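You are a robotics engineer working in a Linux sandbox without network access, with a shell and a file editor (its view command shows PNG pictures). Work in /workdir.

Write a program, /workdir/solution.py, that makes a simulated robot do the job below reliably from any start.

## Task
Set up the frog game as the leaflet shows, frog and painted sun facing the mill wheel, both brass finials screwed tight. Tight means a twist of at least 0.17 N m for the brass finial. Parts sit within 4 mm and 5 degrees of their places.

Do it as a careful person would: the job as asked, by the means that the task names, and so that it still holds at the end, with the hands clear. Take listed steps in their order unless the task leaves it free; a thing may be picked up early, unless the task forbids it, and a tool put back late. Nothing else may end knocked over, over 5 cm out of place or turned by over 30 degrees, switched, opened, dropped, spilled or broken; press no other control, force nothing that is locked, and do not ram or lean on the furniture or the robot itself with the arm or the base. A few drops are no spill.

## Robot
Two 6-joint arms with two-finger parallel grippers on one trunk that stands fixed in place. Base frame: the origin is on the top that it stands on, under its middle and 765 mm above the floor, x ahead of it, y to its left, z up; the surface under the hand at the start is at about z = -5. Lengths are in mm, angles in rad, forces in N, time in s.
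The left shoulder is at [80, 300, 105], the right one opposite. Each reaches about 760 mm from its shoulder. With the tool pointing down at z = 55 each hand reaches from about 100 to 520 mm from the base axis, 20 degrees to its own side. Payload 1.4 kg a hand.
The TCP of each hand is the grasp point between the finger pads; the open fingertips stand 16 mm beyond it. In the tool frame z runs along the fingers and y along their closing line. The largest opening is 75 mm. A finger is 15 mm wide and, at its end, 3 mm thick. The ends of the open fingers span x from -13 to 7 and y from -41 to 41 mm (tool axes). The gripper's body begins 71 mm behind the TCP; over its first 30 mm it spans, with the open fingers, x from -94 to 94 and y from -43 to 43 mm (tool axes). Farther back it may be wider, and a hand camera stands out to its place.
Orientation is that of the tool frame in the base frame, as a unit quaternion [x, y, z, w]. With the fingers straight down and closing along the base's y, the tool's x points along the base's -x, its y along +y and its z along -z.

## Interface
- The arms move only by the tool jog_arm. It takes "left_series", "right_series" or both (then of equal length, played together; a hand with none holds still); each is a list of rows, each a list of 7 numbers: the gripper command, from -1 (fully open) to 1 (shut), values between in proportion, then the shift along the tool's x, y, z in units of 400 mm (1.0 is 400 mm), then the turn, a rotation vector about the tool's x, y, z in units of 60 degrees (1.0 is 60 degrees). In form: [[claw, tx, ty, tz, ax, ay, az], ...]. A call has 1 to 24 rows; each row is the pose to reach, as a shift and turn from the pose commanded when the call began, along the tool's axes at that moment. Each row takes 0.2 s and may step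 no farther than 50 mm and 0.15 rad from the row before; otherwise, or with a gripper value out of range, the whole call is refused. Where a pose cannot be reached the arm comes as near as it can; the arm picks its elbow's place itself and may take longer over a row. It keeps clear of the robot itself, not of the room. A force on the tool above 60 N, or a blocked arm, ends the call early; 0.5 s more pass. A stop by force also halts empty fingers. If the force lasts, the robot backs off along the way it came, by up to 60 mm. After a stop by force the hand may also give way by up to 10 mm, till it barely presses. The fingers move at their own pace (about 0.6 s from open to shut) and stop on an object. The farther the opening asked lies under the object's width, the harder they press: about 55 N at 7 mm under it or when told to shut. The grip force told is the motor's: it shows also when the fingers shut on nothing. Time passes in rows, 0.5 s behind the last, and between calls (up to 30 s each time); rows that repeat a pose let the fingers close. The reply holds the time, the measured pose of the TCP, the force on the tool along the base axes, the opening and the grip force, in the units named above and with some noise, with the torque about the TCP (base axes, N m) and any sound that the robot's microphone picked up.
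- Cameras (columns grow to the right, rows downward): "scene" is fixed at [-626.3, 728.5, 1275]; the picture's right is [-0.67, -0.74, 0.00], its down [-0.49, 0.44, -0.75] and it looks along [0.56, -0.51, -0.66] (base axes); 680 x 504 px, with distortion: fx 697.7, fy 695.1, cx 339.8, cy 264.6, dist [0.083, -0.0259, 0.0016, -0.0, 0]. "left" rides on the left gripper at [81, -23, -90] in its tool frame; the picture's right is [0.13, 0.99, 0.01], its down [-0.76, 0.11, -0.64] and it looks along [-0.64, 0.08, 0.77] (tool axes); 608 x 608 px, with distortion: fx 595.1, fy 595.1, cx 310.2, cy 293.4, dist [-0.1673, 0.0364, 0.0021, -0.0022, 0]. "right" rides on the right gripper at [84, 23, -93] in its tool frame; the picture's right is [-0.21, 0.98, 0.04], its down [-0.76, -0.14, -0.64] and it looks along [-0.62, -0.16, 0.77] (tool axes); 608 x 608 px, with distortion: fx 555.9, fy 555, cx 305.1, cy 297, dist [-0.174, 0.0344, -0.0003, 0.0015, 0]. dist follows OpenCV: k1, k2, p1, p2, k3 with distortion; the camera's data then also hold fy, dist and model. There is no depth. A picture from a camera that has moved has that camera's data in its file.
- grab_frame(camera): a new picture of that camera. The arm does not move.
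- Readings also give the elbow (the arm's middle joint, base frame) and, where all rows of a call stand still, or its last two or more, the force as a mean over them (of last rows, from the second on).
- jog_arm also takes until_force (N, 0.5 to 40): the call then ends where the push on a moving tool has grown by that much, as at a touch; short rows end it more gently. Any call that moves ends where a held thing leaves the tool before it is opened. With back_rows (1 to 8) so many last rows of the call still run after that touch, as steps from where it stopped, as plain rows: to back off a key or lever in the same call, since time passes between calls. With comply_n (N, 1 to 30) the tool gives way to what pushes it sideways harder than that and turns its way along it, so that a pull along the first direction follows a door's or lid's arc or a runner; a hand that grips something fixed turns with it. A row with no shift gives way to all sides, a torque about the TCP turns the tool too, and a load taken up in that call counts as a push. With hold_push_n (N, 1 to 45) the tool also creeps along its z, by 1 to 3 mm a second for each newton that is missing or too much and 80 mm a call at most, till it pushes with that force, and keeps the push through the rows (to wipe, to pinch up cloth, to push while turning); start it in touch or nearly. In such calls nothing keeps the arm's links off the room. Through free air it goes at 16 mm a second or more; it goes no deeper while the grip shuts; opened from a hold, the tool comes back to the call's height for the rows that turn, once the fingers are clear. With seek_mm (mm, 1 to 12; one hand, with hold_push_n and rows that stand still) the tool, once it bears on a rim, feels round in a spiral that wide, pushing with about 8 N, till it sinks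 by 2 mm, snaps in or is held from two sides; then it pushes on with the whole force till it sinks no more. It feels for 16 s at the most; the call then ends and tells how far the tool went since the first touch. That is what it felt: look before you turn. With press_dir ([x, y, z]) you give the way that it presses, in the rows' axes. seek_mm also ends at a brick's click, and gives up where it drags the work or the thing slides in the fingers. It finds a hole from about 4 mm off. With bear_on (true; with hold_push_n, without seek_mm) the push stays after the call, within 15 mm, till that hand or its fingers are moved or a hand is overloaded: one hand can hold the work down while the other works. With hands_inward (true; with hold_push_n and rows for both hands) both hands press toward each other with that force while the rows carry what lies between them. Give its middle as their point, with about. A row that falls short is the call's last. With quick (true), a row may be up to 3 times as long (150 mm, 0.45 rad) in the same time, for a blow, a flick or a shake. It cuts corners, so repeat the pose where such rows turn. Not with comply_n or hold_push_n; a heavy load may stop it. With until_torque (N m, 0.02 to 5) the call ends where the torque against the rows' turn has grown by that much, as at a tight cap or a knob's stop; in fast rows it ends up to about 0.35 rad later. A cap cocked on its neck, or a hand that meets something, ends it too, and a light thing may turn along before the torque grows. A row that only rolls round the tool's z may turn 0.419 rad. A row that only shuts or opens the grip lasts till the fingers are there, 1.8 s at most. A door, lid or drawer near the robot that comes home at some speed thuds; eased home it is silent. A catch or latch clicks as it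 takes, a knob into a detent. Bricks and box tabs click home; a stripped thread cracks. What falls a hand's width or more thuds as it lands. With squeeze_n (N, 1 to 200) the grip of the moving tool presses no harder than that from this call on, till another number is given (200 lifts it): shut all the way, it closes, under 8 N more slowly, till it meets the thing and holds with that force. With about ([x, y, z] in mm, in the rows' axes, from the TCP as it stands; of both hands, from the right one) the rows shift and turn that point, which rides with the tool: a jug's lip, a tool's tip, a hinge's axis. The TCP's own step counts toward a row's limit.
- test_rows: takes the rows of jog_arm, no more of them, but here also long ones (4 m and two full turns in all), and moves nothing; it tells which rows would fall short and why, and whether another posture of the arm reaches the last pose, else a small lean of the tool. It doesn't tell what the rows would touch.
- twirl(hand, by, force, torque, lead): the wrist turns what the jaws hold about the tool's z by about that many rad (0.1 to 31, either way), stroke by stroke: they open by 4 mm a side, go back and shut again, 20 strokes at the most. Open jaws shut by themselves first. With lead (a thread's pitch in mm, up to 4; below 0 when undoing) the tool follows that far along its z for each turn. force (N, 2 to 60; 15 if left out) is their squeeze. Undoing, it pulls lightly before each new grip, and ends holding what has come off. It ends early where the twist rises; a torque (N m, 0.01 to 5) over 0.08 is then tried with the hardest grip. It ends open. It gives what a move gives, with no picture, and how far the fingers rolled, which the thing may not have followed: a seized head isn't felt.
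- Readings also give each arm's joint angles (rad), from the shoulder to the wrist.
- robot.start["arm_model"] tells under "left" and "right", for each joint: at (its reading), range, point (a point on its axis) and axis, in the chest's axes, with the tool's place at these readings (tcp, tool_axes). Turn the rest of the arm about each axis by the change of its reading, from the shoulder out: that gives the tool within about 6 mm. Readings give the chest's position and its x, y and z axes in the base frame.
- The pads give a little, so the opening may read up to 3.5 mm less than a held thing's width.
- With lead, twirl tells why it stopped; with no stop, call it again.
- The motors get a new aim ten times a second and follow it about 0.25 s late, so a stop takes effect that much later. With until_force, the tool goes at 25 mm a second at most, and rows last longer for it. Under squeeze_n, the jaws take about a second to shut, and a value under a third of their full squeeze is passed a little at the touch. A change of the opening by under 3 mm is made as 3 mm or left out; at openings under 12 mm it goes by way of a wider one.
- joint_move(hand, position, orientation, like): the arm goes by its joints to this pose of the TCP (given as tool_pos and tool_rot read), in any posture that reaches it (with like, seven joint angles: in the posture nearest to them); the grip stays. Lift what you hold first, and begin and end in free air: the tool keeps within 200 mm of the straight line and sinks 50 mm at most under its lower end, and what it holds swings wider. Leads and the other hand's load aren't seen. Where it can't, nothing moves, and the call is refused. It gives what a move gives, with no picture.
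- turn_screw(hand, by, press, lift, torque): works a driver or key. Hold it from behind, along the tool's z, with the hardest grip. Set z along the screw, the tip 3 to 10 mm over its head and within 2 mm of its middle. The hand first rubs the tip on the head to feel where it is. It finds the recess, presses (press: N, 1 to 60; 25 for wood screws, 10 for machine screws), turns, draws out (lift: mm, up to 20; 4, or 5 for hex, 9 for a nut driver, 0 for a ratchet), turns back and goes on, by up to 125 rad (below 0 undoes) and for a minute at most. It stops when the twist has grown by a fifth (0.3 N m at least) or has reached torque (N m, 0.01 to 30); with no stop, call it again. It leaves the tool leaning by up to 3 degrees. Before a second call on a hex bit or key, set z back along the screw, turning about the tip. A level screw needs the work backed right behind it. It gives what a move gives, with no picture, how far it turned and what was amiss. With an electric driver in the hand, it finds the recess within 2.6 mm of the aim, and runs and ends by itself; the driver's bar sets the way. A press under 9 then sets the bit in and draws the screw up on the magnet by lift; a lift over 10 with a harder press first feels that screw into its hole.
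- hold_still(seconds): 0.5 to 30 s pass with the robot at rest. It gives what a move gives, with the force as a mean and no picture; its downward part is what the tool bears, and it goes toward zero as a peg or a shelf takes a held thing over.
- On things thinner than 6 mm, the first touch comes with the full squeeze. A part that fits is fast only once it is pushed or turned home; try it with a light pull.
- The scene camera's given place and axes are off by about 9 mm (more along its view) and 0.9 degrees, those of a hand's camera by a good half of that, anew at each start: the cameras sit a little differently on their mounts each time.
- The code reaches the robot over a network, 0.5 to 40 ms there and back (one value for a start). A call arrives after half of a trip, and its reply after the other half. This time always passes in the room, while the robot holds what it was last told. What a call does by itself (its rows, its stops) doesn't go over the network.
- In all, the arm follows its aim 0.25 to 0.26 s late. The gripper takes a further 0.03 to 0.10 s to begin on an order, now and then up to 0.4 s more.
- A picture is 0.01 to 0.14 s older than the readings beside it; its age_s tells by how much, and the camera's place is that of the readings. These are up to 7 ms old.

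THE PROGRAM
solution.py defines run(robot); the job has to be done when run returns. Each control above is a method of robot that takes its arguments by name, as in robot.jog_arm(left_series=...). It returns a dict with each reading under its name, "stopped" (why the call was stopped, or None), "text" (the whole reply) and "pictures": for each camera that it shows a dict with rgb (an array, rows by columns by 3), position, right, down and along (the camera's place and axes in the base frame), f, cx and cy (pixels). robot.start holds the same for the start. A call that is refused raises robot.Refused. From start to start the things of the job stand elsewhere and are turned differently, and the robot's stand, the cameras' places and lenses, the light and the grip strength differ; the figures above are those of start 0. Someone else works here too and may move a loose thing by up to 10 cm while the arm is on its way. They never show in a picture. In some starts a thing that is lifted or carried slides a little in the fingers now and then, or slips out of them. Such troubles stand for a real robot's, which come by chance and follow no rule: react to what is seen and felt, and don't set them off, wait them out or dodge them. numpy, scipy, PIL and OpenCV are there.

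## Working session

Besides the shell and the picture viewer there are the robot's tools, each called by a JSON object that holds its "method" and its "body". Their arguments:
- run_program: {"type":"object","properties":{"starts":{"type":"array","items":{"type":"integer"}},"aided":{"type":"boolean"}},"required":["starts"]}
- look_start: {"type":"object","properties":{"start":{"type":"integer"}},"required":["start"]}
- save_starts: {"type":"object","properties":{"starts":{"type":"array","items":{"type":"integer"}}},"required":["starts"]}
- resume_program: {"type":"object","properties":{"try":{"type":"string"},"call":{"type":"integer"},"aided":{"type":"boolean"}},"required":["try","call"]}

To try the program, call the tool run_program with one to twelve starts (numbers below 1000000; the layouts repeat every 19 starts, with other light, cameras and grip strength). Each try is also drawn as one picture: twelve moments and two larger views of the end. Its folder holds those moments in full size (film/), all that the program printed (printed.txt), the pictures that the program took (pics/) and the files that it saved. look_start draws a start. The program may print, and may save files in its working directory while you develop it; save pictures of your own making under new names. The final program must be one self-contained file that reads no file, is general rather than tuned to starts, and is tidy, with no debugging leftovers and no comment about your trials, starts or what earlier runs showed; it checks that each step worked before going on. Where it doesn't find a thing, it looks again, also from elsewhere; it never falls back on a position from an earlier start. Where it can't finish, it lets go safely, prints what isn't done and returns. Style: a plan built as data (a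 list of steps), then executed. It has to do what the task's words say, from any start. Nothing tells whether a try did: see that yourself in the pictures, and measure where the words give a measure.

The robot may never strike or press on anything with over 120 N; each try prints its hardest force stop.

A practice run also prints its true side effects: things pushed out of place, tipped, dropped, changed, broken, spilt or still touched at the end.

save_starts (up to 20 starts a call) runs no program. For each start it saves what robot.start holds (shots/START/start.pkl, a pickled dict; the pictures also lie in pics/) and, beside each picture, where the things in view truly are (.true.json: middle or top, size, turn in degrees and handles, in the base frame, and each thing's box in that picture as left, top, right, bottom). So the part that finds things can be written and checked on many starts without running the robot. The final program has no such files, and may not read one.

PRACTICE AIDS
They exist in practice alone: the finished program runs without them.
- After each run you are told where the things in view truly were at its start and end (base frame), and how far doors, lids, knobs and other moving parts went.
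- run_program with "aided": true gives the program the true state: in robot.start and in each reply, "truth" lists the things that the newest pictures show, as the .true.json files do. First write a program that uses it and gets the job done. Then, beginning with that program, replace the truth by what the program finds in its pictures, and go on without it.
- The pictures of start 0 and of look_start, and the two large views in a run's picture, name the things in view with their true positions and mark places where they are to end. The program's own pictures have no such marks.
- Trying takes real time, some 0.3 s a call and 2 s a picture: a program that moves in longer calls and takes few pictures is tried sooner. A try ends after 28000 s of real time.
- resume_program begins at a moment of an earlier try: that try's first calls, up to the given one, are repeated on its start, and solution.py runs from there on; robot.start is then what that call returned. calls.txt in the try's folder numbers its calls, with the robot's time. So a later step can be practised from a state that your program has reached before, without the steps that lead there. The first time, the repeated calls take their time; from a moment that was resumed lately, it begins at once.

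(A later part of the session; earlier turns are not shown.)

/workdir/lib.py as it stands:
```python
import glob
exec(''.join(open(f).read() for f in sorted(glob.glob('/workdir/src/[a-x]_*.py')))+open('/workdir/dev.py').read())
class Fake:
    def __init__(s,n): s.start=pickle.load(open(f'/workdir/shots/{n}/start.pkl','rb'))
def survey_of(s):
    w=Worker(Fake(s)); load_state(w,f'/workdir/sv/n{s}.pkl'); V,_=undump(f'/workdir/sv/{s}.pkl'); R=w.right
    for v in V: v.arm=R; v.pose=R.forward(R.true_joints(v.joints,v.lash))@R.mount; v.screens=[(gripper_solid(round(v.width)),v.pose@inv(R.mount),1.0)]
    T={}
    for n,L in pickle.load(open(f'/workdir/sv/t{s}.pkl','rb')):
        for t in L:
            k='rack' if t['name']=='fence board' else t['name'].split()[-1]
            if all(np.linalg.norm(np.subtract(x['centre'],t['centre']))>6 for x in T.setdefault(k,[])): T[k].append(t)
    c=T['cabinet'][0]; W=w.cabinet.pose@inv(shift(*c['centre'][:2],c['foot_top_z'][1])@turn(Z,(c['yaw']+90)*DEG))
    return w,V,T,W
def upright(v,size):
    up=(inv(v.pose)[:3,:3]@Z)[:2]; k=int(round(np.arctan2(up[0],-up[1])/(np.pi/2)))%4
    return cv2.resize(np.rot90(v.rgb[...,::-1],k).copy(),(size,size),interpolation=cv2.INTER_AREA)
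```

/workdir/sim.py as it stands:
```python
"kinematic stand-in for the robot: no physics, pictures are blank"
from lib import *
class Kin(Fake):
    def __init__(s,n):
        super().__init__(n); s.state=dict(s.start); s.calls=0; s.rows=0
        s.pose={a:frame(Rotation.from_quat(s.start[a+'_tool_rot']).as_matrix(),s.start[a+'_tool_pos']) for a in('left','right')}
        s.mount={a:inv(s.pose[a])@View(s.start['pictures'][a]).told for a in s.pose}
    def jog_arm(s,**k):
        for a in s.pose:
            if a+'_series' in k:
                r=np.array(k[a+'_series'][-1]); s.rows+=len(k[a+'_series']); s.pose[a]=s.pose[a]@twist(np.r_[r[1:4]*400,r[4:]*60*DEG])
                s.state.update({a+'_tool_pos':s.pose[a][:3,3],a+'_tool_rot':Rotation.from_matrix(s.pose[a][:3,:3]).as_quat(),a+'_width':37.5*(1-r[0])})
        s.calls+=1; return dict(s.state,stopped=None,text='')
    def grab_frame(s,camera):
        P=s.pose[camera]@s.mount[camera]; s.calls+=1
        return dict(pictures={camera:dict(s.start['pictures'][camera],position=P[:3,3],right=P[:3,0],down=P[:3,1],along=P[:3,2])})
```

View /workdir/v/a.png

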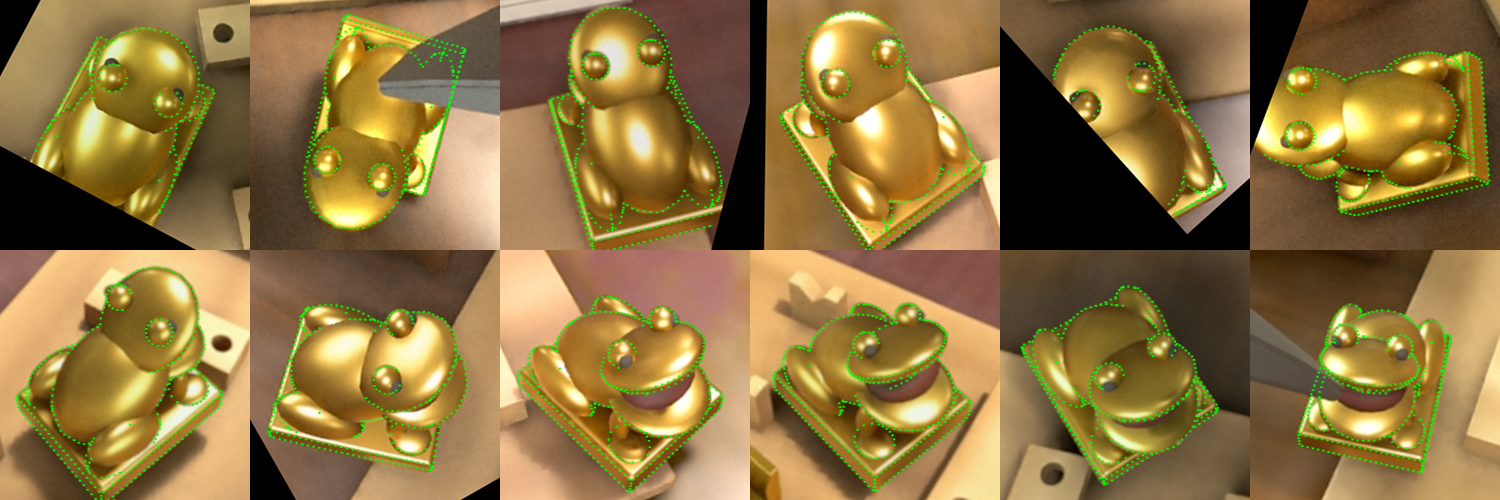

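```bash
cd /workdir; wc -l src/*.py dev.py lib.py sim.py; cat src/a_base.py; cat src/c_parts.py
```

```text
   100 src/a_base.py
   260 src/b_cam.py
   207 src/b_solid.py
   194 src/c_parts.py
   274 src/d_arm.py
   263 src/e_room.py
   185 src/f_find.py
   321 src/g_job.py
   102 dev.py
    17 lib.py
    16 sim.py
  1939 total
"""Sets up the frog game in the leaflet's order.

Lengths are in mm, angles in rad, poses are 4 x 4 matrices.  The cabinet's frame has its
origin in the middle of the green top, x away from the robot and z up.
"""
import copy
import functools
import itertools
from dataclasses import dataclass, field

import cv2
import numpy as np
from scipy.optimize import least_squares
from scipy.sparse.csgraph import dijkstra
from scipy.spatial import ConvexHull
from scipy.spatial.distance import cdist
from scipy.spatial.transform import Rotation

X, Y, Z = np.eye(3)
DEG = np.pi / 180


class Trouble(Exception):
    """A step could not be done as planned."""


# ---------------------------------------------------------------- poses

def frame(rot=None, pos=(0, 0, 0)):
    pose = np.eye(4)
    if rot is not None:
        pose[:3, :3] = rot
    pose[:3, 3] = pos
    return pose


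def shift(*pos):
    return frame(None, np.ravel(pos))


def turn(axis, angle=1.0):
    return frame(cv2.Rodrigues(np.asarray(axis, float) * angle)[0])


def twist(v):
    """The pose of a shift v[:3] and a rotation vector v[3:]."""
    return frame(cv2.Rodrigues(np.array(v[3:6], float))[0], v[:3])


def rotvec(pose):
    return Rotation.from_matrix(pose[..., :3, :3]).as_rotvec()


def inv(pose):
    out = np.array(pose)
    out[..., :3, :3] = np.swapaxes(pose[..., :3, :3], -1, -2)
    out[..., :3, 3] = -(out[..., :3, :3] @ pose[..., :3, 3:])[..., 0]
    return out


def apply(pose, points):
    return np.asarray(points, float) @ pose[:3, :3].T + pose[:3, 3]


def about(point, pose):
    """The motion `pose`, carried out about `point`."""
    return shift(point) @ pose @ shift(-np.asarray(point))


def unit(v):
    return v / (np.linalg.norm(v, axis=-1, keepdims=True) + 1e-12)


def gap(a, b):
    """Distance and angle between two poses."""
    return np.linalg.norm(a[:3, 3] - b[:3, 3]), np.linalg.norm(rotvec(inv(a) @ b))


def between(a, b, u):
    return frame((a @ turn(rotvec(inv(a) @ b), u))[:3, :3], a[:3, 3] + u * (b[:3, 3] - a[:3, 3]))


def heading(pose):
    return np.arctan2(pose[1, 0], pose[0, 0])


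def tool_rot(yaw, pitch, roll=0.0):
    """A tool that points down, pitched toward the direction `yaw`."""
    return turn(Z, yaw) @ turn(Y, np.pi - pitch) @ turn(Z, roll)


def spins(axis, angles):
    """Rotations about the axis 0, 1 or 2 for a whole array of angles."""
    out = np.tile(np.eye(4), np.shape(angles) + (1, 1))
    i, j = (axis + 1) % 3, (axis + 2) % 3
    out[..., i, i] = out[..., j, j] = np.cos(angles)
    out[..., j, i] = np.sin(angles)
    out[..., i, j] = -np.sin(angles)
    return out



# ---------------------------------------------------------------- the gripper

OPEN_WIDTH = 75.0
PAD = 8.0
FINGER = np.array([(14.5, 4, -5, 0, 2.1), (2, 6.6, -15.8, 0, 5), (-13, 6.3, -29.7, 0.8, 7.8),
                   (-71, 7, -82, 4.2, 32)])


@functools.lru_cache(None)
def gripper_solid(width):
    levels = [block((front, rear), (width / 2 + inner, width / 2 + outer), (z,))
              for z, front, rear, inner, outer in FINGER]
    fingers = [piece for pair in zip(levels, levels[1:]) for piece in mirrored(np.vstack(pair), Y)]
    return Solid(fingers + [block((-94, 7), (-68, 68), (-100, -68))], 4)


def gripper_balls(width):
    """Balls (x, y, z, radius) that fill the gripper."""
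    balls = []
    for z in (14, 9, 4, -2, -10, -20, -32, -46, -62):
        front, rear, inner, outer = (np.interp(-z, -FINGER[:, 0], FINGER[:, k]) for k in range(1, 5))
        r = max((outer - inner) / 2, 1.5)
        for x in np.linspace(front - r, rear + r, int((front - rear) / max(2.4 * r, 6)) + 1):
            balls += [(x, side * (width / 2 + inner + r), z, r) for side in (-1, 1)]
    balls += [(x, y, -86, 18) for x in (-76, -44, -11) for y in (-50, -17, 17, 50)]
    return np.array(balls + [(-44, 0, z, 33) for z in (-115, -145, -170)])


# ---------------------------------------------------------------- the parts

def pinches(points, axis, width, ahead, tilts, cost=0.0):
    """Grips (tool pose, width, cost) that close along `axis` with the pads at the points.

    The tool points along `ahead`, tilted about the axis.
    """
    grips = []
    for point, tilt, side in itertools.product(points, tilts, (-1, 1)):
        z = apply(turn(axis, tilt * DEG), ahead)
        rot = np.c_[np.cross(side * axis, z), side * axis, z]
        grips.append((frame(rot, point - PAD * z), width, cost + abs(tilt) / 90))
    return grips


def turns(axis, count):
    return [turn(axis, 2 * np.pi * k / count) for k in range(count)]


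class Kind:
    """A kind of part, in a frame in which it stands upright on its seat at z = 0.

    `groups` are lists of convex pieces, and each group gets one box for keeping clear of it.
    `twins` are the turns that leave it alike, `downs` the ways in which it may lie, `leans` those in
    which it may lean on something, and `depth` is how far it goes into its seat.  `tint` gives
    its green and blue as shares of its red, and how far they may be off.
    """

    def __init__(self, name, groups, grips=(), twins=(np.eye(4),), downs=(-Z,), depth=0.0, step=2.0, leans=(),
                 tint=(1, 1, 9)):
        self.name, self.twins, self.depth, self.tint = name, twins, depth, tint
        self.solid = Solid([piece for group in groups for piece in group], step)
        self.bounds = np.array([(np.vstack(g).min(0), np.vstack(g).max(0)) for g in groups])
        hull = ConvexHull(self.solid.corners)
        self.rests = []
        for down in [hull.equations[(hull.equations[:, :3] @ down).argmax(), :3] for down in downs] + list(leans):
            level = frame(Rotation.align_vectors([-Z], [down])[0].as_matrix())
            self.rests.append(shift(*-apply(level, self.solid.middle)[:2], (self.solid.corners @ unit(down)).max()) @ level)
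        self.core = np.vstack([(piece + piece.mean(0)) / 2 for piece in self.solid.pieces])
        grips = [g for g in grips if self.admits(g[0], g[1] + 6)]
        self.grips, self.widths, self.costs = (np.array([g[k] for g in grips]) for k in range(3))
        spots = self.solid.points[np.unique((self.solid.points // (3 * step)), axis=0, return_index=True)[1]]
        self.balls = np.c_[spots, np.zeros(len(spots))]

    def admits(self, tool, width):
        balls = gripper_balls(width)
        return all((self.solid.distance(apply(tool, balls[:, :3] - back * Z)) > balls[:, 3] - 0.5).all()
                   for back in (0, 8, 18, 30))


def frog_kind():
    body = [egg((2.8, 0, 22.3), (24.2, 16.9, 13.9), 0.44), *mirrored(egg((12, 15.7, 13.6), (15.1, 6.7, 12), -0.1), Y),
            *mirrored(egg((-18.9, 14.7, 11.5), (7, 6.3, 2.7)), Y)]
    head = [egg((-12.8, 0, 41.4), (17.5, 16.2, 5.9), 0.59), egg((-16.5, 0, 27), (17, 16.2, 3.5), -0.1),
            *mirrored(egg((-8.8, 9, 47.2), (4.1,) * 3), Y)]
    tilts = range(-60, 61, 10)
    grips = (pinches([(x, 0, z) for x in (-4, 2) for z in (7, 10)], Y, 44, -Z, tilts)
             + pinches([(0, 0, z) for z in (7, 10)], X, 54, -Z, tilts, 0.6))
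    return Kind("frog", [[tiers((27.6, 22.6, 0), (27.6, 22.6, 8.9))], body, head,
                         [tiers((11.7, 7.7, 0), (11.7, 7.7, -12), (10.2, 6.2, -14))]], grips,
                downs=[-Z, *mirrored(unit(0.7 * X - Z), X), *mirrored(unit(0.8 * Y - Z), Y),
                       *mirrored(unit(Y + 0.2 * Z), Y), unit(X + 0.5 * Z), -X], depth=14, tint=(0.73, 0.22, 0.15))


def fork_kind():
    prong = slab([(2.7, 23), (8, 23), (8, 36), (4.9, 36), (2.7, 31.7)], -5.8, 5.8)
    points, tilts = [(0, 0, z) for z in (14, 20)], range(-70, 71, 10)
    return Kind("fork", [[tiers((8, 5.8, 0), (8, 5.8, 23)), *mirrored(prong, X)],
                         [tiers((4.8, 3.8, 0), (4.8, 3.8, -12), (3.8, 2.8, -14))]],
                pinches(points, Y, 12, -Z, tilts) + pinches(points, X, 16, -Z, tilts),
                turns(Z, 2), [-Z, unit(X - 0.05 * Z), unit(Y - 0.05 * Z)], 14, 1.5,
                [side + up * Z for side in (X, Y) for up in (-3, -0.4, 0.3)], (0.6, 0.1, 0.17))


def wheel_kind():
    discs = [apply(turn(X, np.pi / 2), d) for d in mirrored(lathe((16, 16), (16, 18)), Z)]
    axle = apply(turn(X, np.pi / 2), lathe((1.9, -35), (1.9, 35), sides=8))
    grips = (pinches([(0, 0, -4)], X, 31, -Z, range(-40, 41, 10))
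             + pinches([(0, 0, 12)], Y, 36, -Z, [0], 1.0))
    grips = [(spin @ tool, width, cost) for spin in turns(Y, 18) for tool, width, cost in grips]
    return Kind("wheel", [discs + [apply(turn(X, np.pi / 2), lathe((14.5, -16), (14.5, 16)))], [axle]], grips,
                turns(Y, 18), depth=13, leans=[0.2 * Y - Z], tint=(0.34, 0.22, 0.18))


def bridge_kind():
    ring = [[(r * np.cos(a), 8 + r * np.sin(a)) for r in (20.2, 29)] for a in np.linspace(0, np.pi, 13)]
    arch = [slab(a + b, -7.9, 7.9) for a, b in zip(ring, ring[1:])]
    legs = mirrored(block((20.2, 29), (-7.9, 7.9), (0, 8)), X)
    pins = mirrored(lathe((2.9, 0), (2.9, -9.7), (1.7, -12), sides=10) + 24 * X, X)
    tilts = range(-90, 91, 10)
    grips = (pinches([(0, 0, 31)], Y, 16, -Z, range(-60, 61, 10))
             + pinches([(0, y, z) for y in (-2, 0, 2) for z in (7, 10)], X, 58, -Z, tilts, 0.2))
    for a in np.array([15, 50, 90, 130, 165]) * DEG:
        out = np.array([np.cos(a), 0, np.sin(a)])
        for side in (-1, 1):
            grips += pinches([8 * Z + 24.5 * out], out, 9, side * Y, range(-30, 31, 15), 0.8)
    return Kind("bridge", [arch[:3] + legs[:1], arch[3:9], arch[9:] + legs[1:], pins[:1], pins[1:]], grips,
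                turns(Z, 2), [Y, -Z], 12, leans=[Y - 0.45 * Z, Y + 0.3 * Z, *mirrored(Y + 0.3 * X, X)],
                tint=(0.9, 0.8, 0.35))


POST_HEIGHT, STUD = 100.0, 9.0


def post_kind():
    pillar = np.vstack([block((3.3, 13), (3.3, 13), (0, POST_HEIGHT - 4)), block((4.8, 11.7), (4.8, 11.7), (POST_HEIGHT,))])
    body = [tiers((7.1, 7.1, 0), (7.1, 7.1, POST_HEIGHT)), *[apply(t, pillar) for t in turns(Z, 4)]]
    grips = [(t @ tool, width, cost) for t in turns(Z, 2)[:1] + turns(Z, 4)[1:2]
             for tool, width, cost in pinches([(0, 0, z) for z in (72, 84)], Y, 26, -Z, range(-70, 71, 10))]
    return Kind("post", [body, [lathe((2.8, POST_HEIGHT), (2.8, POST_HEIGHT + STUD), sides=10)],
                         [tiers((7.7, 7.7, 0), (7.7, 7.7, -25), (6, 6, -28))]], grips, turns(Z, 4), [-Z, Y], 28, 4,
                tint=(0.62, 0.3, 0.18))


SUN = np.array([0, 0, 66.0])


def panel_kind():
    a = np.linspace(0, np.pi, 17)
    arch = slab(np.c_[90 * np.cos(a), 95 + 30 * np.sin(a)], -3, 3)
    points = [(x, 0, 95 + 30 * np.sqrt(1 - (x / 90) ** 2) - 14) for x in (-70, -50, -25, 0, 25, 50, 70)]
    return Kind("panel", [[block((-117.3, 117.3), (-3, 3), (0, 95))], [arch]],
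                [g for p in points for g in pinches([p], Y, 6, -Z, range(-60, 61, 10), abs(p[0]) / 60)],
                depth=POST_HEIGHT, step=6)


def fence_kind():
    outline = [(-29.6, 0), (132.3, 0), (132.3, 95), (105.3, 95), (-29.6, 39.5)]
    points = [(x, 0, 39.5 + 0.411 * (x + 29.6) - 15) for x in (35, 50, 65, 80, 95)]
    return Kind("fence", [[slab(outline, -3, 3)], [tiers((15.3, 3, 0), (15.3, 3, -9.5), (13.8, 1.8, -12))]],
                [g for p in points for g in pinches([p], Y, 6, -Z, range(-70, 71, 10), abs(p[0] - 62) / 60)],
                depth=POST_HEIGHT, step=5)


def finial_kind():
    knob = lathe((12.4, 14), (12.4, 26.5), (10.8, 29.2), (6.2, 31.2), (0.5, 32))
    grips = [(t @ tool, width, cost) for t in turns(Z, 36)[:18]
             for tool, width, cost in pinches([(0, 0, 19)], Y, 25, -Z, range(-60, 61, 10))]
    return Kind("finial", [[lathe((15, 0), (15, 3)), lathe((7.5, 3), (7.5, 14), sides=16), knob]], grips,
                turns(Z, 36), [-Z, unit(X + 0.1 * Z)], STUD, leans=[0.35 * X - Z], tint=(0.72, 0.18, 0.17))


def board_kind(name, holders):
    """A board with holders (x, y, half length, half width, height) on it."""
    return Kind(name, [[block((-165, 165), (-125, 125), (-8, 0))]]
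                + [[block((x - a, x + a), (y - b, y + b), (0, h))] for x, y, a, b, h in holders], step=4)


def leaflet_kind():
    kind = Kind("leaflet", [[block((0, 3), (-210, 210), (0, 300))]], step=12)
    kind.rests = [shift(-73, 0, 1) @ turn(Y, 29 * DEG)]
    return kind


KINDS = {kind.name: kind for kind in (
    frog_kind(), fork_kind(), wheel_kind(), bridge_kind(), post_kind(), panel_kind(), fence_kind(), finial_kind(),
    Kind("cabinet", [[tiers((*CABINET_HALF, -CABINET_HEIGHT), (*CABINET_HALF, 0))]], step=10), leaflet_kind(),
    board_kind("board", [(-100, 60, 26, 22, 15.5), (-110, -60, 11, 32, 13.5), (-40, -60, 11, 32, 13.5),
                         (10, 90, 12, 12, 15.5), (10, 30, 12, 12, 15.5), (50, -33, 12, 4, 24.5), (50, -87, 12, 4, 24.5)]),
    board_kind("rack", [(-70, -90, 18, 18, 30), (70, -90, 18, 18, 30)]))}
RACK_PLACES = [("post", shift(-70, -90, 30)), ("post", shift(70, -90, 30)), ("fence", shift(-51.5, -30, 15)),
               ("fence", shift(-51.5, 30, 15)), ("panel", shift(0, 90, 7))]
LADEN_RACK = Kind("rack", [KINDS["rack"].solid.pieces] + [[apply(place, piece) for piece in KINDS[name].solid.pieces]
                                                          for name, place in RACK_PLACES], step=8)
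```

```bash
cd /workdir; cat src/d_arm.py
```

```text
# ---------------------------------------------------------------- the arms

UPPER_ARM, FOREARM, WRIST_LINK = 264.06, np.array([-60.0, 0, 245.0]), 74.0
TCP_FROM_WRIST = np.array([44.0, 0, 166.25])
LINK_MASSES = (1.4, 1.0, 0.45, 1.1)
FRICTION_LAG = np.array([0.11, 0.17, 0.14, 0.10, 0.15, 0.19]) * DEG
BACKLASH = np.array([0.1, 0.02, 0.02, 0.01, 0.04, 0.02]) * DEG
PLAY_TORQUE = np.array([1, 0.5, 0.5, 0.1, 0.05, 0.03])
STIFFNESS = np.array([80, 80, 80, 10, 10, 10.0])
WIGGLE = np.outer([1, -0.85, 0.7, -0.6, 0.5, -0.4, 0.3, -0.2, 0.1, 0], [0.45, 0.5, -0.5, -0.5, 0.5, 0.5]) * DEG


class Arm:
    """One arm: its kinematics, the errors of its readings, and its moves.

    Joints are counted alike for both arms: yaw, shoulder, elbow, wrist pitch, wrist yaw, roll.
    `motors` are joint angles as read; `joints` are the true ones.
    """

    def __init__(self, robot, name):
        self.robot, self.name = robot, name
        start, used = robot.start, [0, 1, 3, 4, 5, 6]
        model = start["arm_model"][name]
        self.side = 1 if name == "left" else -1
        self.signs = np.array([-self.side, 1, 1, 1, -self.side, -self.side])
        self.zero = np.array([0, 0, 0, 0, np.pi / 2, 0])
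        self.range = np.sort((np.array(model["range"])[used] - self.zero[:, None]) * self.signs[:, None])
        self.base = np.array([*model["point"][0][:2], start["chest position"][2]])
        self.stand = shift(self.base)
        self.offset, self.sag, self.play = np.zeros(6), np.zeros(6), np.zeros(6)
        self.lash, self.droop = np.zeros(6), np.zeros(6)
        self.motors = None
        self.claw = -1.0
        self.load = None
        self.note(start)
        self.commanded = self.read
        self.told_mount = inv(self.read) @ View(start["pictures"][name]).told
        self.mount = self.told_mount

    def links(self, joints):
        """Poses of the shoulder, elbow, wrist pitch joint, wrist and tool."""
        q = np.asarray(joints, float)
        shoulder = self.stand @ spins(2, q[..., 0]) @ shift(20, 0, 0) @ spins(1, q[..., 1])
        elbow = shoulder @ shift(0, 0, UPPER_ARM) @ spins(1, q[..., 2])
        pitch = elbow @ shift(FOREARM) @ spins(1, q[..., 3])
        wrist = pitch @ shift(0, 0, WRIST_LINK) @ spins(0, q[..., 4])
        return shoulder, elbow, pitch, wrist, wrist @ spins(2, q[..., 5]) @ shift(TCP_FROM_WRIST)

    def forward(self, joints):
        return self.links(joints)[-1]

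    def solve(self, poses):
        """Joints for tool poses, and how far (rad) they stay within the limits; below 0 is out of reach."""
        poses = inv(self.stand) @ np.asarray(poses)
        wrist = poses[..., :3, 3] - poses[..., :3, :3] @ TCP_FROM_WRIST
        yaw, radius = np.arctan2(wrist[..., 1], wrist[..., 0]), np.hypot(wrist[..., 0], wrist[..., 1])
        rot = spins(2, -yaw) @ poses
        pitch = np.arctan2(rot[..., 0, 2], rot[..., 2, 2]) % (2 * np.pi)
        out = radius - 20 - WRIST_LINK * np.sin(pitch)
        up = wrist[..., 2] - WRIST_LINK * np.cos(pitch)
        fore = np.linalg.norm(FOREARM)
        cos = (out ** 2 + up ** 2 - UPPER_ARM ** 2 - fore ** 2) / (2 * UPPER_ARM * fore)
        bend = np.arccos(np.clip(cos, -1, 1))
        shoulder = np.arctan2(out, up) - np.arctan2(fore * np.sin(bend), UPPER_ARM + fore * np.cos(bend))
        elbow = bend + np.arctan2(-FOREARM[0], FOREARM[2])
        joints = np.stack([yaw, shoulder, elbow, pitch - shoulder - elbow, -np.arcsin(np.clip(rot[..., 1, 2], -1, 1)),
                           np.arctan2(rot[..., 1, 0], rot[..., 1, 1])], -1)
        motors = joints - self.offset
        room = np.minimum(motors - self.range[:, 0], self.range[:, 1] - motors).min(-1)
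        return joints, np.min([room, np.where(cos < 1, bend - 0.2, 0.8 - cos), (radius - 60) / 300], 0)

    def motors_at(self, reading):
        return self.solve(self.stand @ shift(-self.base) @ reading)[0]

    def reading_at(self, motors):
        return shift(self.base) @ inv(self.stand) @ self.forward(motors)

    def loads(self, joints):
        """The torque that gravity puts on each joint, in N m."""
        shoulder, elbow, pitch, wrist, tool = self.links(joints)
        p = [f[..., :3, 3] for f in (shoulder, elbow, pitch, wrist, tool)]
        middles = [(p[0] + p[1]) / 2, (p[1] + p[2]) / 2, 0.3 * p[2] + 0.7 * p[3], 0.8 * p[3] + 0.2 * p[4]]
        axes = [shoulder[..., :3, 1]] * 3 + [wrist[..., :3, 0], tool[..., :3, 2]]
        torques = [np.zeros(p[0].shape[:-1])]
        for axis, k in zip(axes, (0, 1, 2, 3, 3)):
            lever = sum(m * (c - p[k]) for m, c in zip(LINK_MASSES[k:], middles[k:]))
            torques.append((np.cross(lever, -9.81e-3 * Z) * axis).sum(-1))
        return np.stack(torques, -1)

    def errors(self, joints, lash):
        loads = self.loads(joints)
        return self.offset + self.sag * loads + self.play * np.tanh(loads / PLAY_TORQUE) - BACKLASH * lash

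    def true_joints(self, motors, lash):
        return motors + self.errors(motors + self.offset, lash)

    def motor_joints(self, joints, lash):
        return joints - self.errors(joints, lash)

    @property
    def joints(self):
        return self.true_joints(self.motors, self.lash)

    @property
    def tool(self):
        return self.forward(self.joints)

    def note(self, reply):
        """Takes in the readings of a reply."""
        self.read = frame(Rotation.from_quat(reply[self.name + "_tool_rot"]).as_matrix(),
                          reply[self.name + "_tool_pos"])
        self.width = reply[self.name + "_width"]
        self.force = np.array(reply[self.name + "_wrist_force"])
        self.torque = np.array(reply[self.name + "_ft_torque"])
        self.moved_to(self.motors_at(self.read))

    def moved_to(self, motors):
        if self.motors is not None:
            self.lash = np.clip(self.lash + (motors - self.motors) / (0.12 * DEG), -1, 1)
        self.motors = motors

    def picture(self):
        view = View(self.robot.grab_frame(camera=self.name)["pictures"][self.name], self)
        self.moved_to(self.motors_at(view.told @ inv(self.told_mount)))
        view.joints, view.lash, view.width = self.motors, self.lash, self.width
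        view.pose = self.tool @ self.mount
        view.screens = [(gripper_solid(round(self.width)), self.tool, 1.0)]
        return view

    def send(self, poses, **options):
        """Sends commanded poses as rows.  Gives the reply of the last call."""
        while True:
            rows, origin = [], inv(self.commanded)
            for pose in poses[:20]:
                step = origin @ pose
                if rows and np.linalg.norm(rotvec(step)) > 2.4:
                    break
                rows.append([float(v) for v in (self.claw, *step[:3, 3] / 400, *rotvec(step) / (60 * DEG))])
            reply = self.robot.jog_arm(**{self.name + "_series": rows}, **options)
            self.note(reply)
            self.text = reply["text"]
            self.cut_short = bool(reply["stopped"]) or "out of reach" in reply["text"]
            self.commanded = self.read if self.cut_short else poses[len(rows) - 1]
            poses = poses[len(rows):]
            if self.cut_short or not poses:
                return reply

    def follow(self, path, pace=40.0, rest=0, **options):
        """Moves through true joint angles, at most `pace` mm a row, and stands still for `rest` rows."""
        path = np.vstack([self.joints, path])
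        dense = np.vstack([np.linspace(a, b, int(np.abs(b - a).max() / (pace / 4000)) + 2)[1:]
                           for a, b in zip(path, path[1:])])
        way = np.clip((dense - np.vstack([np.tile(path[0], (4, 1)), dense])[:len(dense)]) / (0.1 * DEG), -1, 1)
        motors = np.clip(self.motor_joints(dense, way) + FRICTION_LAG * way + self.droop,
                         self.range[:, 0] + 0.004, self.range[:, 1] - 0.004)
        aims, poses, last = self.reading_at(motors), [], self.commanded
        for aim, following in zip(aims, [*aims[1:], None]):
            if following is not None:
                far, angle = gap(last, following)
                if far < pace and angle < pace / 300:
                    continue
            far, angle = gap(last, aim)
            count = int(max(far / 48, angle / 0.145)) + 1
            poses += [between(last, aim, (i + 1) / count) for i in range(count)]
            last = aim
        return self.send(poses + [last] * rest, **options)

    def straight(self, goal, start=None):
        """Joints along a straight line of the tool, and the least room to the limits on it."""
        start = self.tool if start is None else start
        far, angle = gap(start, goal)
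        count = int(max(far / 6, angle / 0.04)) + 1
        joints, room = self.solve([between(start, goal, (i + 1) / count) for i in range(count)])
        return joints, room.min()

    def shake(self, goal, size=1.0, push=None):
        """Goes to a pose close by with a fading wiggle, which works the joints through their friction."""
        motors = self.motor_joints(self.solve(goal)[0], 0) + self.droop + (0 if push is None else self.yielding(*push))
        motors = np.clip(motors + size * WIGGLE, self.range[:, 0] + 0.004, self.range[:, 1] - 0.004)
        return self.send(list(self.reading_at(motors)))

    def trim(self, goal, point, gains):
        """Shifts later commands by shares of what a point on the tool misses at `goal`.  Gives the miss."""
        miss, askew = apply(goal, point) - apply(self.tool, point), rotvec(goal @ inv(self.tool))
        askew *= max(0, 1 - 0.3 * DEG / (np.linalg.norm(askew) + 1e-9)) * gains[0]
        better = shift(miss * gains) @ about(apply(goal, point), turn(askew)) @ goal
        self.droop = np.clip(self.droop + self.solve(better)[0] - self.solve(goal)[0], -0.1, 0.1)
        return miss

    def settle(self, goal, point=(0, 0, 0), within=0.5, tries=4):
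        """Brings a point on the tool to rest where `goal` puts it."""
        for _ in range(tries):
            self.shake(goal)
            miss = self.trim(goal, point, np.full(3, 0.7))
            trace('   settle', miss, rotvec(goal @ inv(self.tool)) / DEG, self.lash[0])
            if np.linalg.norm(miss * [1, 1, 0.4]) < within:
                break

    def jacobian(self, point):
        """How a point of the tool, given in the base frame, shifts and turns with each joint."""
        shoulder, elbow, pitch, wrist, _ = self.links(self.joints)
        axes = np.array([Z, *[shoulder[:3, 1]] * 3, wrist[:3, 0], wrist[:3, 2]])
        pivots = np.array([self.base, *[f[:3, 3] for f in (shoulder, elbow, pitch, wrist, wrist)]])
        return np.c_[np.cross(axes, point - pivots), axes]

    def yielding(self, point, force, torque=(0, 0, 0)):
        """How far the joints' commands must lead for the tool to put a force and a torque on a point."""
        return self.jacobian(point) @ np.r_[np.asarray(force) / 1000, torque] / STIFFNESS

    @property
    def strain(self):
        """How far the joints are held back from their command, beyond what friction accounts for."""
        return self.motors_at(self.commanded) - self.motors - FRICTION_LAG * self.lash

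    def relax(self):
        """Takes the command back to where the tool is, so that it pushes on nothing."""
        self.droop = np.zeros(6)
        self.send([self.read])

    def set_width(self, width):
        self.claw = float(np.clip(1 - 2 * width / OPEN_WIDTH, -1, 1))

    def grip(self, width, **options):
        self.set_width(width)
        return self.send([self.commanded], **options)


def sight_fingers(arm, views):
    """Finds where the camera sits against the fingers, which stay sharp in a mean of pictures."""
    mean = copy.copy(views[0])
    mean.rgb, mean.cache, mean.screens = np.mean([v.rgb for v in views], 0), {}, []
    mean.pose = mount = arm.told_mount
    rot, spread = mount[:3, :3], np.diag([5, 5, 5, 0.4 * DEG, 0.4 * DEG, 0.4 * DEG])
    doubt = np.block([[rot, np.cross(mount[:3, 3], rot.T).T], [np.zeros((3, 3)), rot]]) @ spread
    fit = max((fit_solid([mean], gripper_solid(round(mean.width)), np.eye(4), doubt, (), (30, 20, 12, 8, 5, 3, 2, 2),
                         0.01, twist(doubt @ [x, y, 0, 0, 0, 0])) for x in (-1, 0, 1) for y in (-1, 0, 1)),
              key=lambda f: f.score)
    trace('fingers', arm.name, fit.score, fit.pose[:3, 3], rotvec(fit.pose) / DEG)
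    arm.finger_mount, arm.mount_doubt = mount, spread
    if fit.score > 0.35:
        arm.finger_mount = inv(fit.pose) @ mount
        arm.mount_doubt = spread @ np.linalg.cholesky(4 * np.linalg.inv(fit.info) + np.diag([0.003] * 3 + [0.1] * 3))
    arm.mount = arm.finger_mount


def calibrate(arms, views, cabinet):
    """Fits the arms' errors to views of the cabinet.  Gives its pose, and how far each view misses it."""
    usual = np.array([np.zeros(6), [0, 0.03, 0.06, 0.2, 0.5, 0.1], [0, 0.25, 0.1, 0.11, 0.11, 0.04]]) * DEG
    doubt = np.array([[0.7, 0.5, 0.5, 4, 4, 4], [0, 0.015, 0.06, 0.12, 0.3, 0.3], [0, 0.07, 0, 0.07, 0.04, 0.03]]) * DEG
    chest = np.mean([arm.base for arm in arms], 0)

    def adopt(v):
        for arm, w in zip(arms, v[6:].reshape(len(arms), 27)):
            arm.offset, arm.sag, arm.play = usual + doubt * w[:18].reshape(3, 6)
            arm.stand = about(chest, turn([0.2 * v[4], 1.5 * v[5], 0], DEG)) @ shift(arm.base + w[18:21])
            arm.mount = arm.finger_mount @ twist(arm.mount_doubt @ w[21:])
        return shift(cabinet[:3, 3] + 100 * v[:3]) @ turn(Z, heading(cabinet) + v[3])

    def misses(v):
        placed, out = adopt(v), [v]
        for arm in arms:
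            own = [(view.joints, view.lash, inv(view.on_cabinet)) for view in views if view.arm is arm]
            if own:
                motors, lash, seen = (np.array(column) for column in zip(*own))
                miss = inv(placed) @ arm.forward(arm.true_joints(motors, lash)) @ arm.mount @ seen
                miss = np.c_[miss[:, :3, 3] / 0.5, rotvec(miss) / (0.1 * DEG)]
                out.append((miss / (1 + (miss ** 2).mean(1, keepdims=True) / 4) ** 0.4).ravel())
        return np.concatenate(out)

    placed = adopt(least_squares(misses, np.zeros(6 + 27 * len(arms)), max_nfev=60).x)
    for view in views:
        view.pose = view.arm.forward(view.arm.true_joints(view.joints, view.lash)) @ view.arm.mount
    return placed, np.array([gap(view.pose @ inv(view.on_cabinet), placed)[0] for view in views])
```

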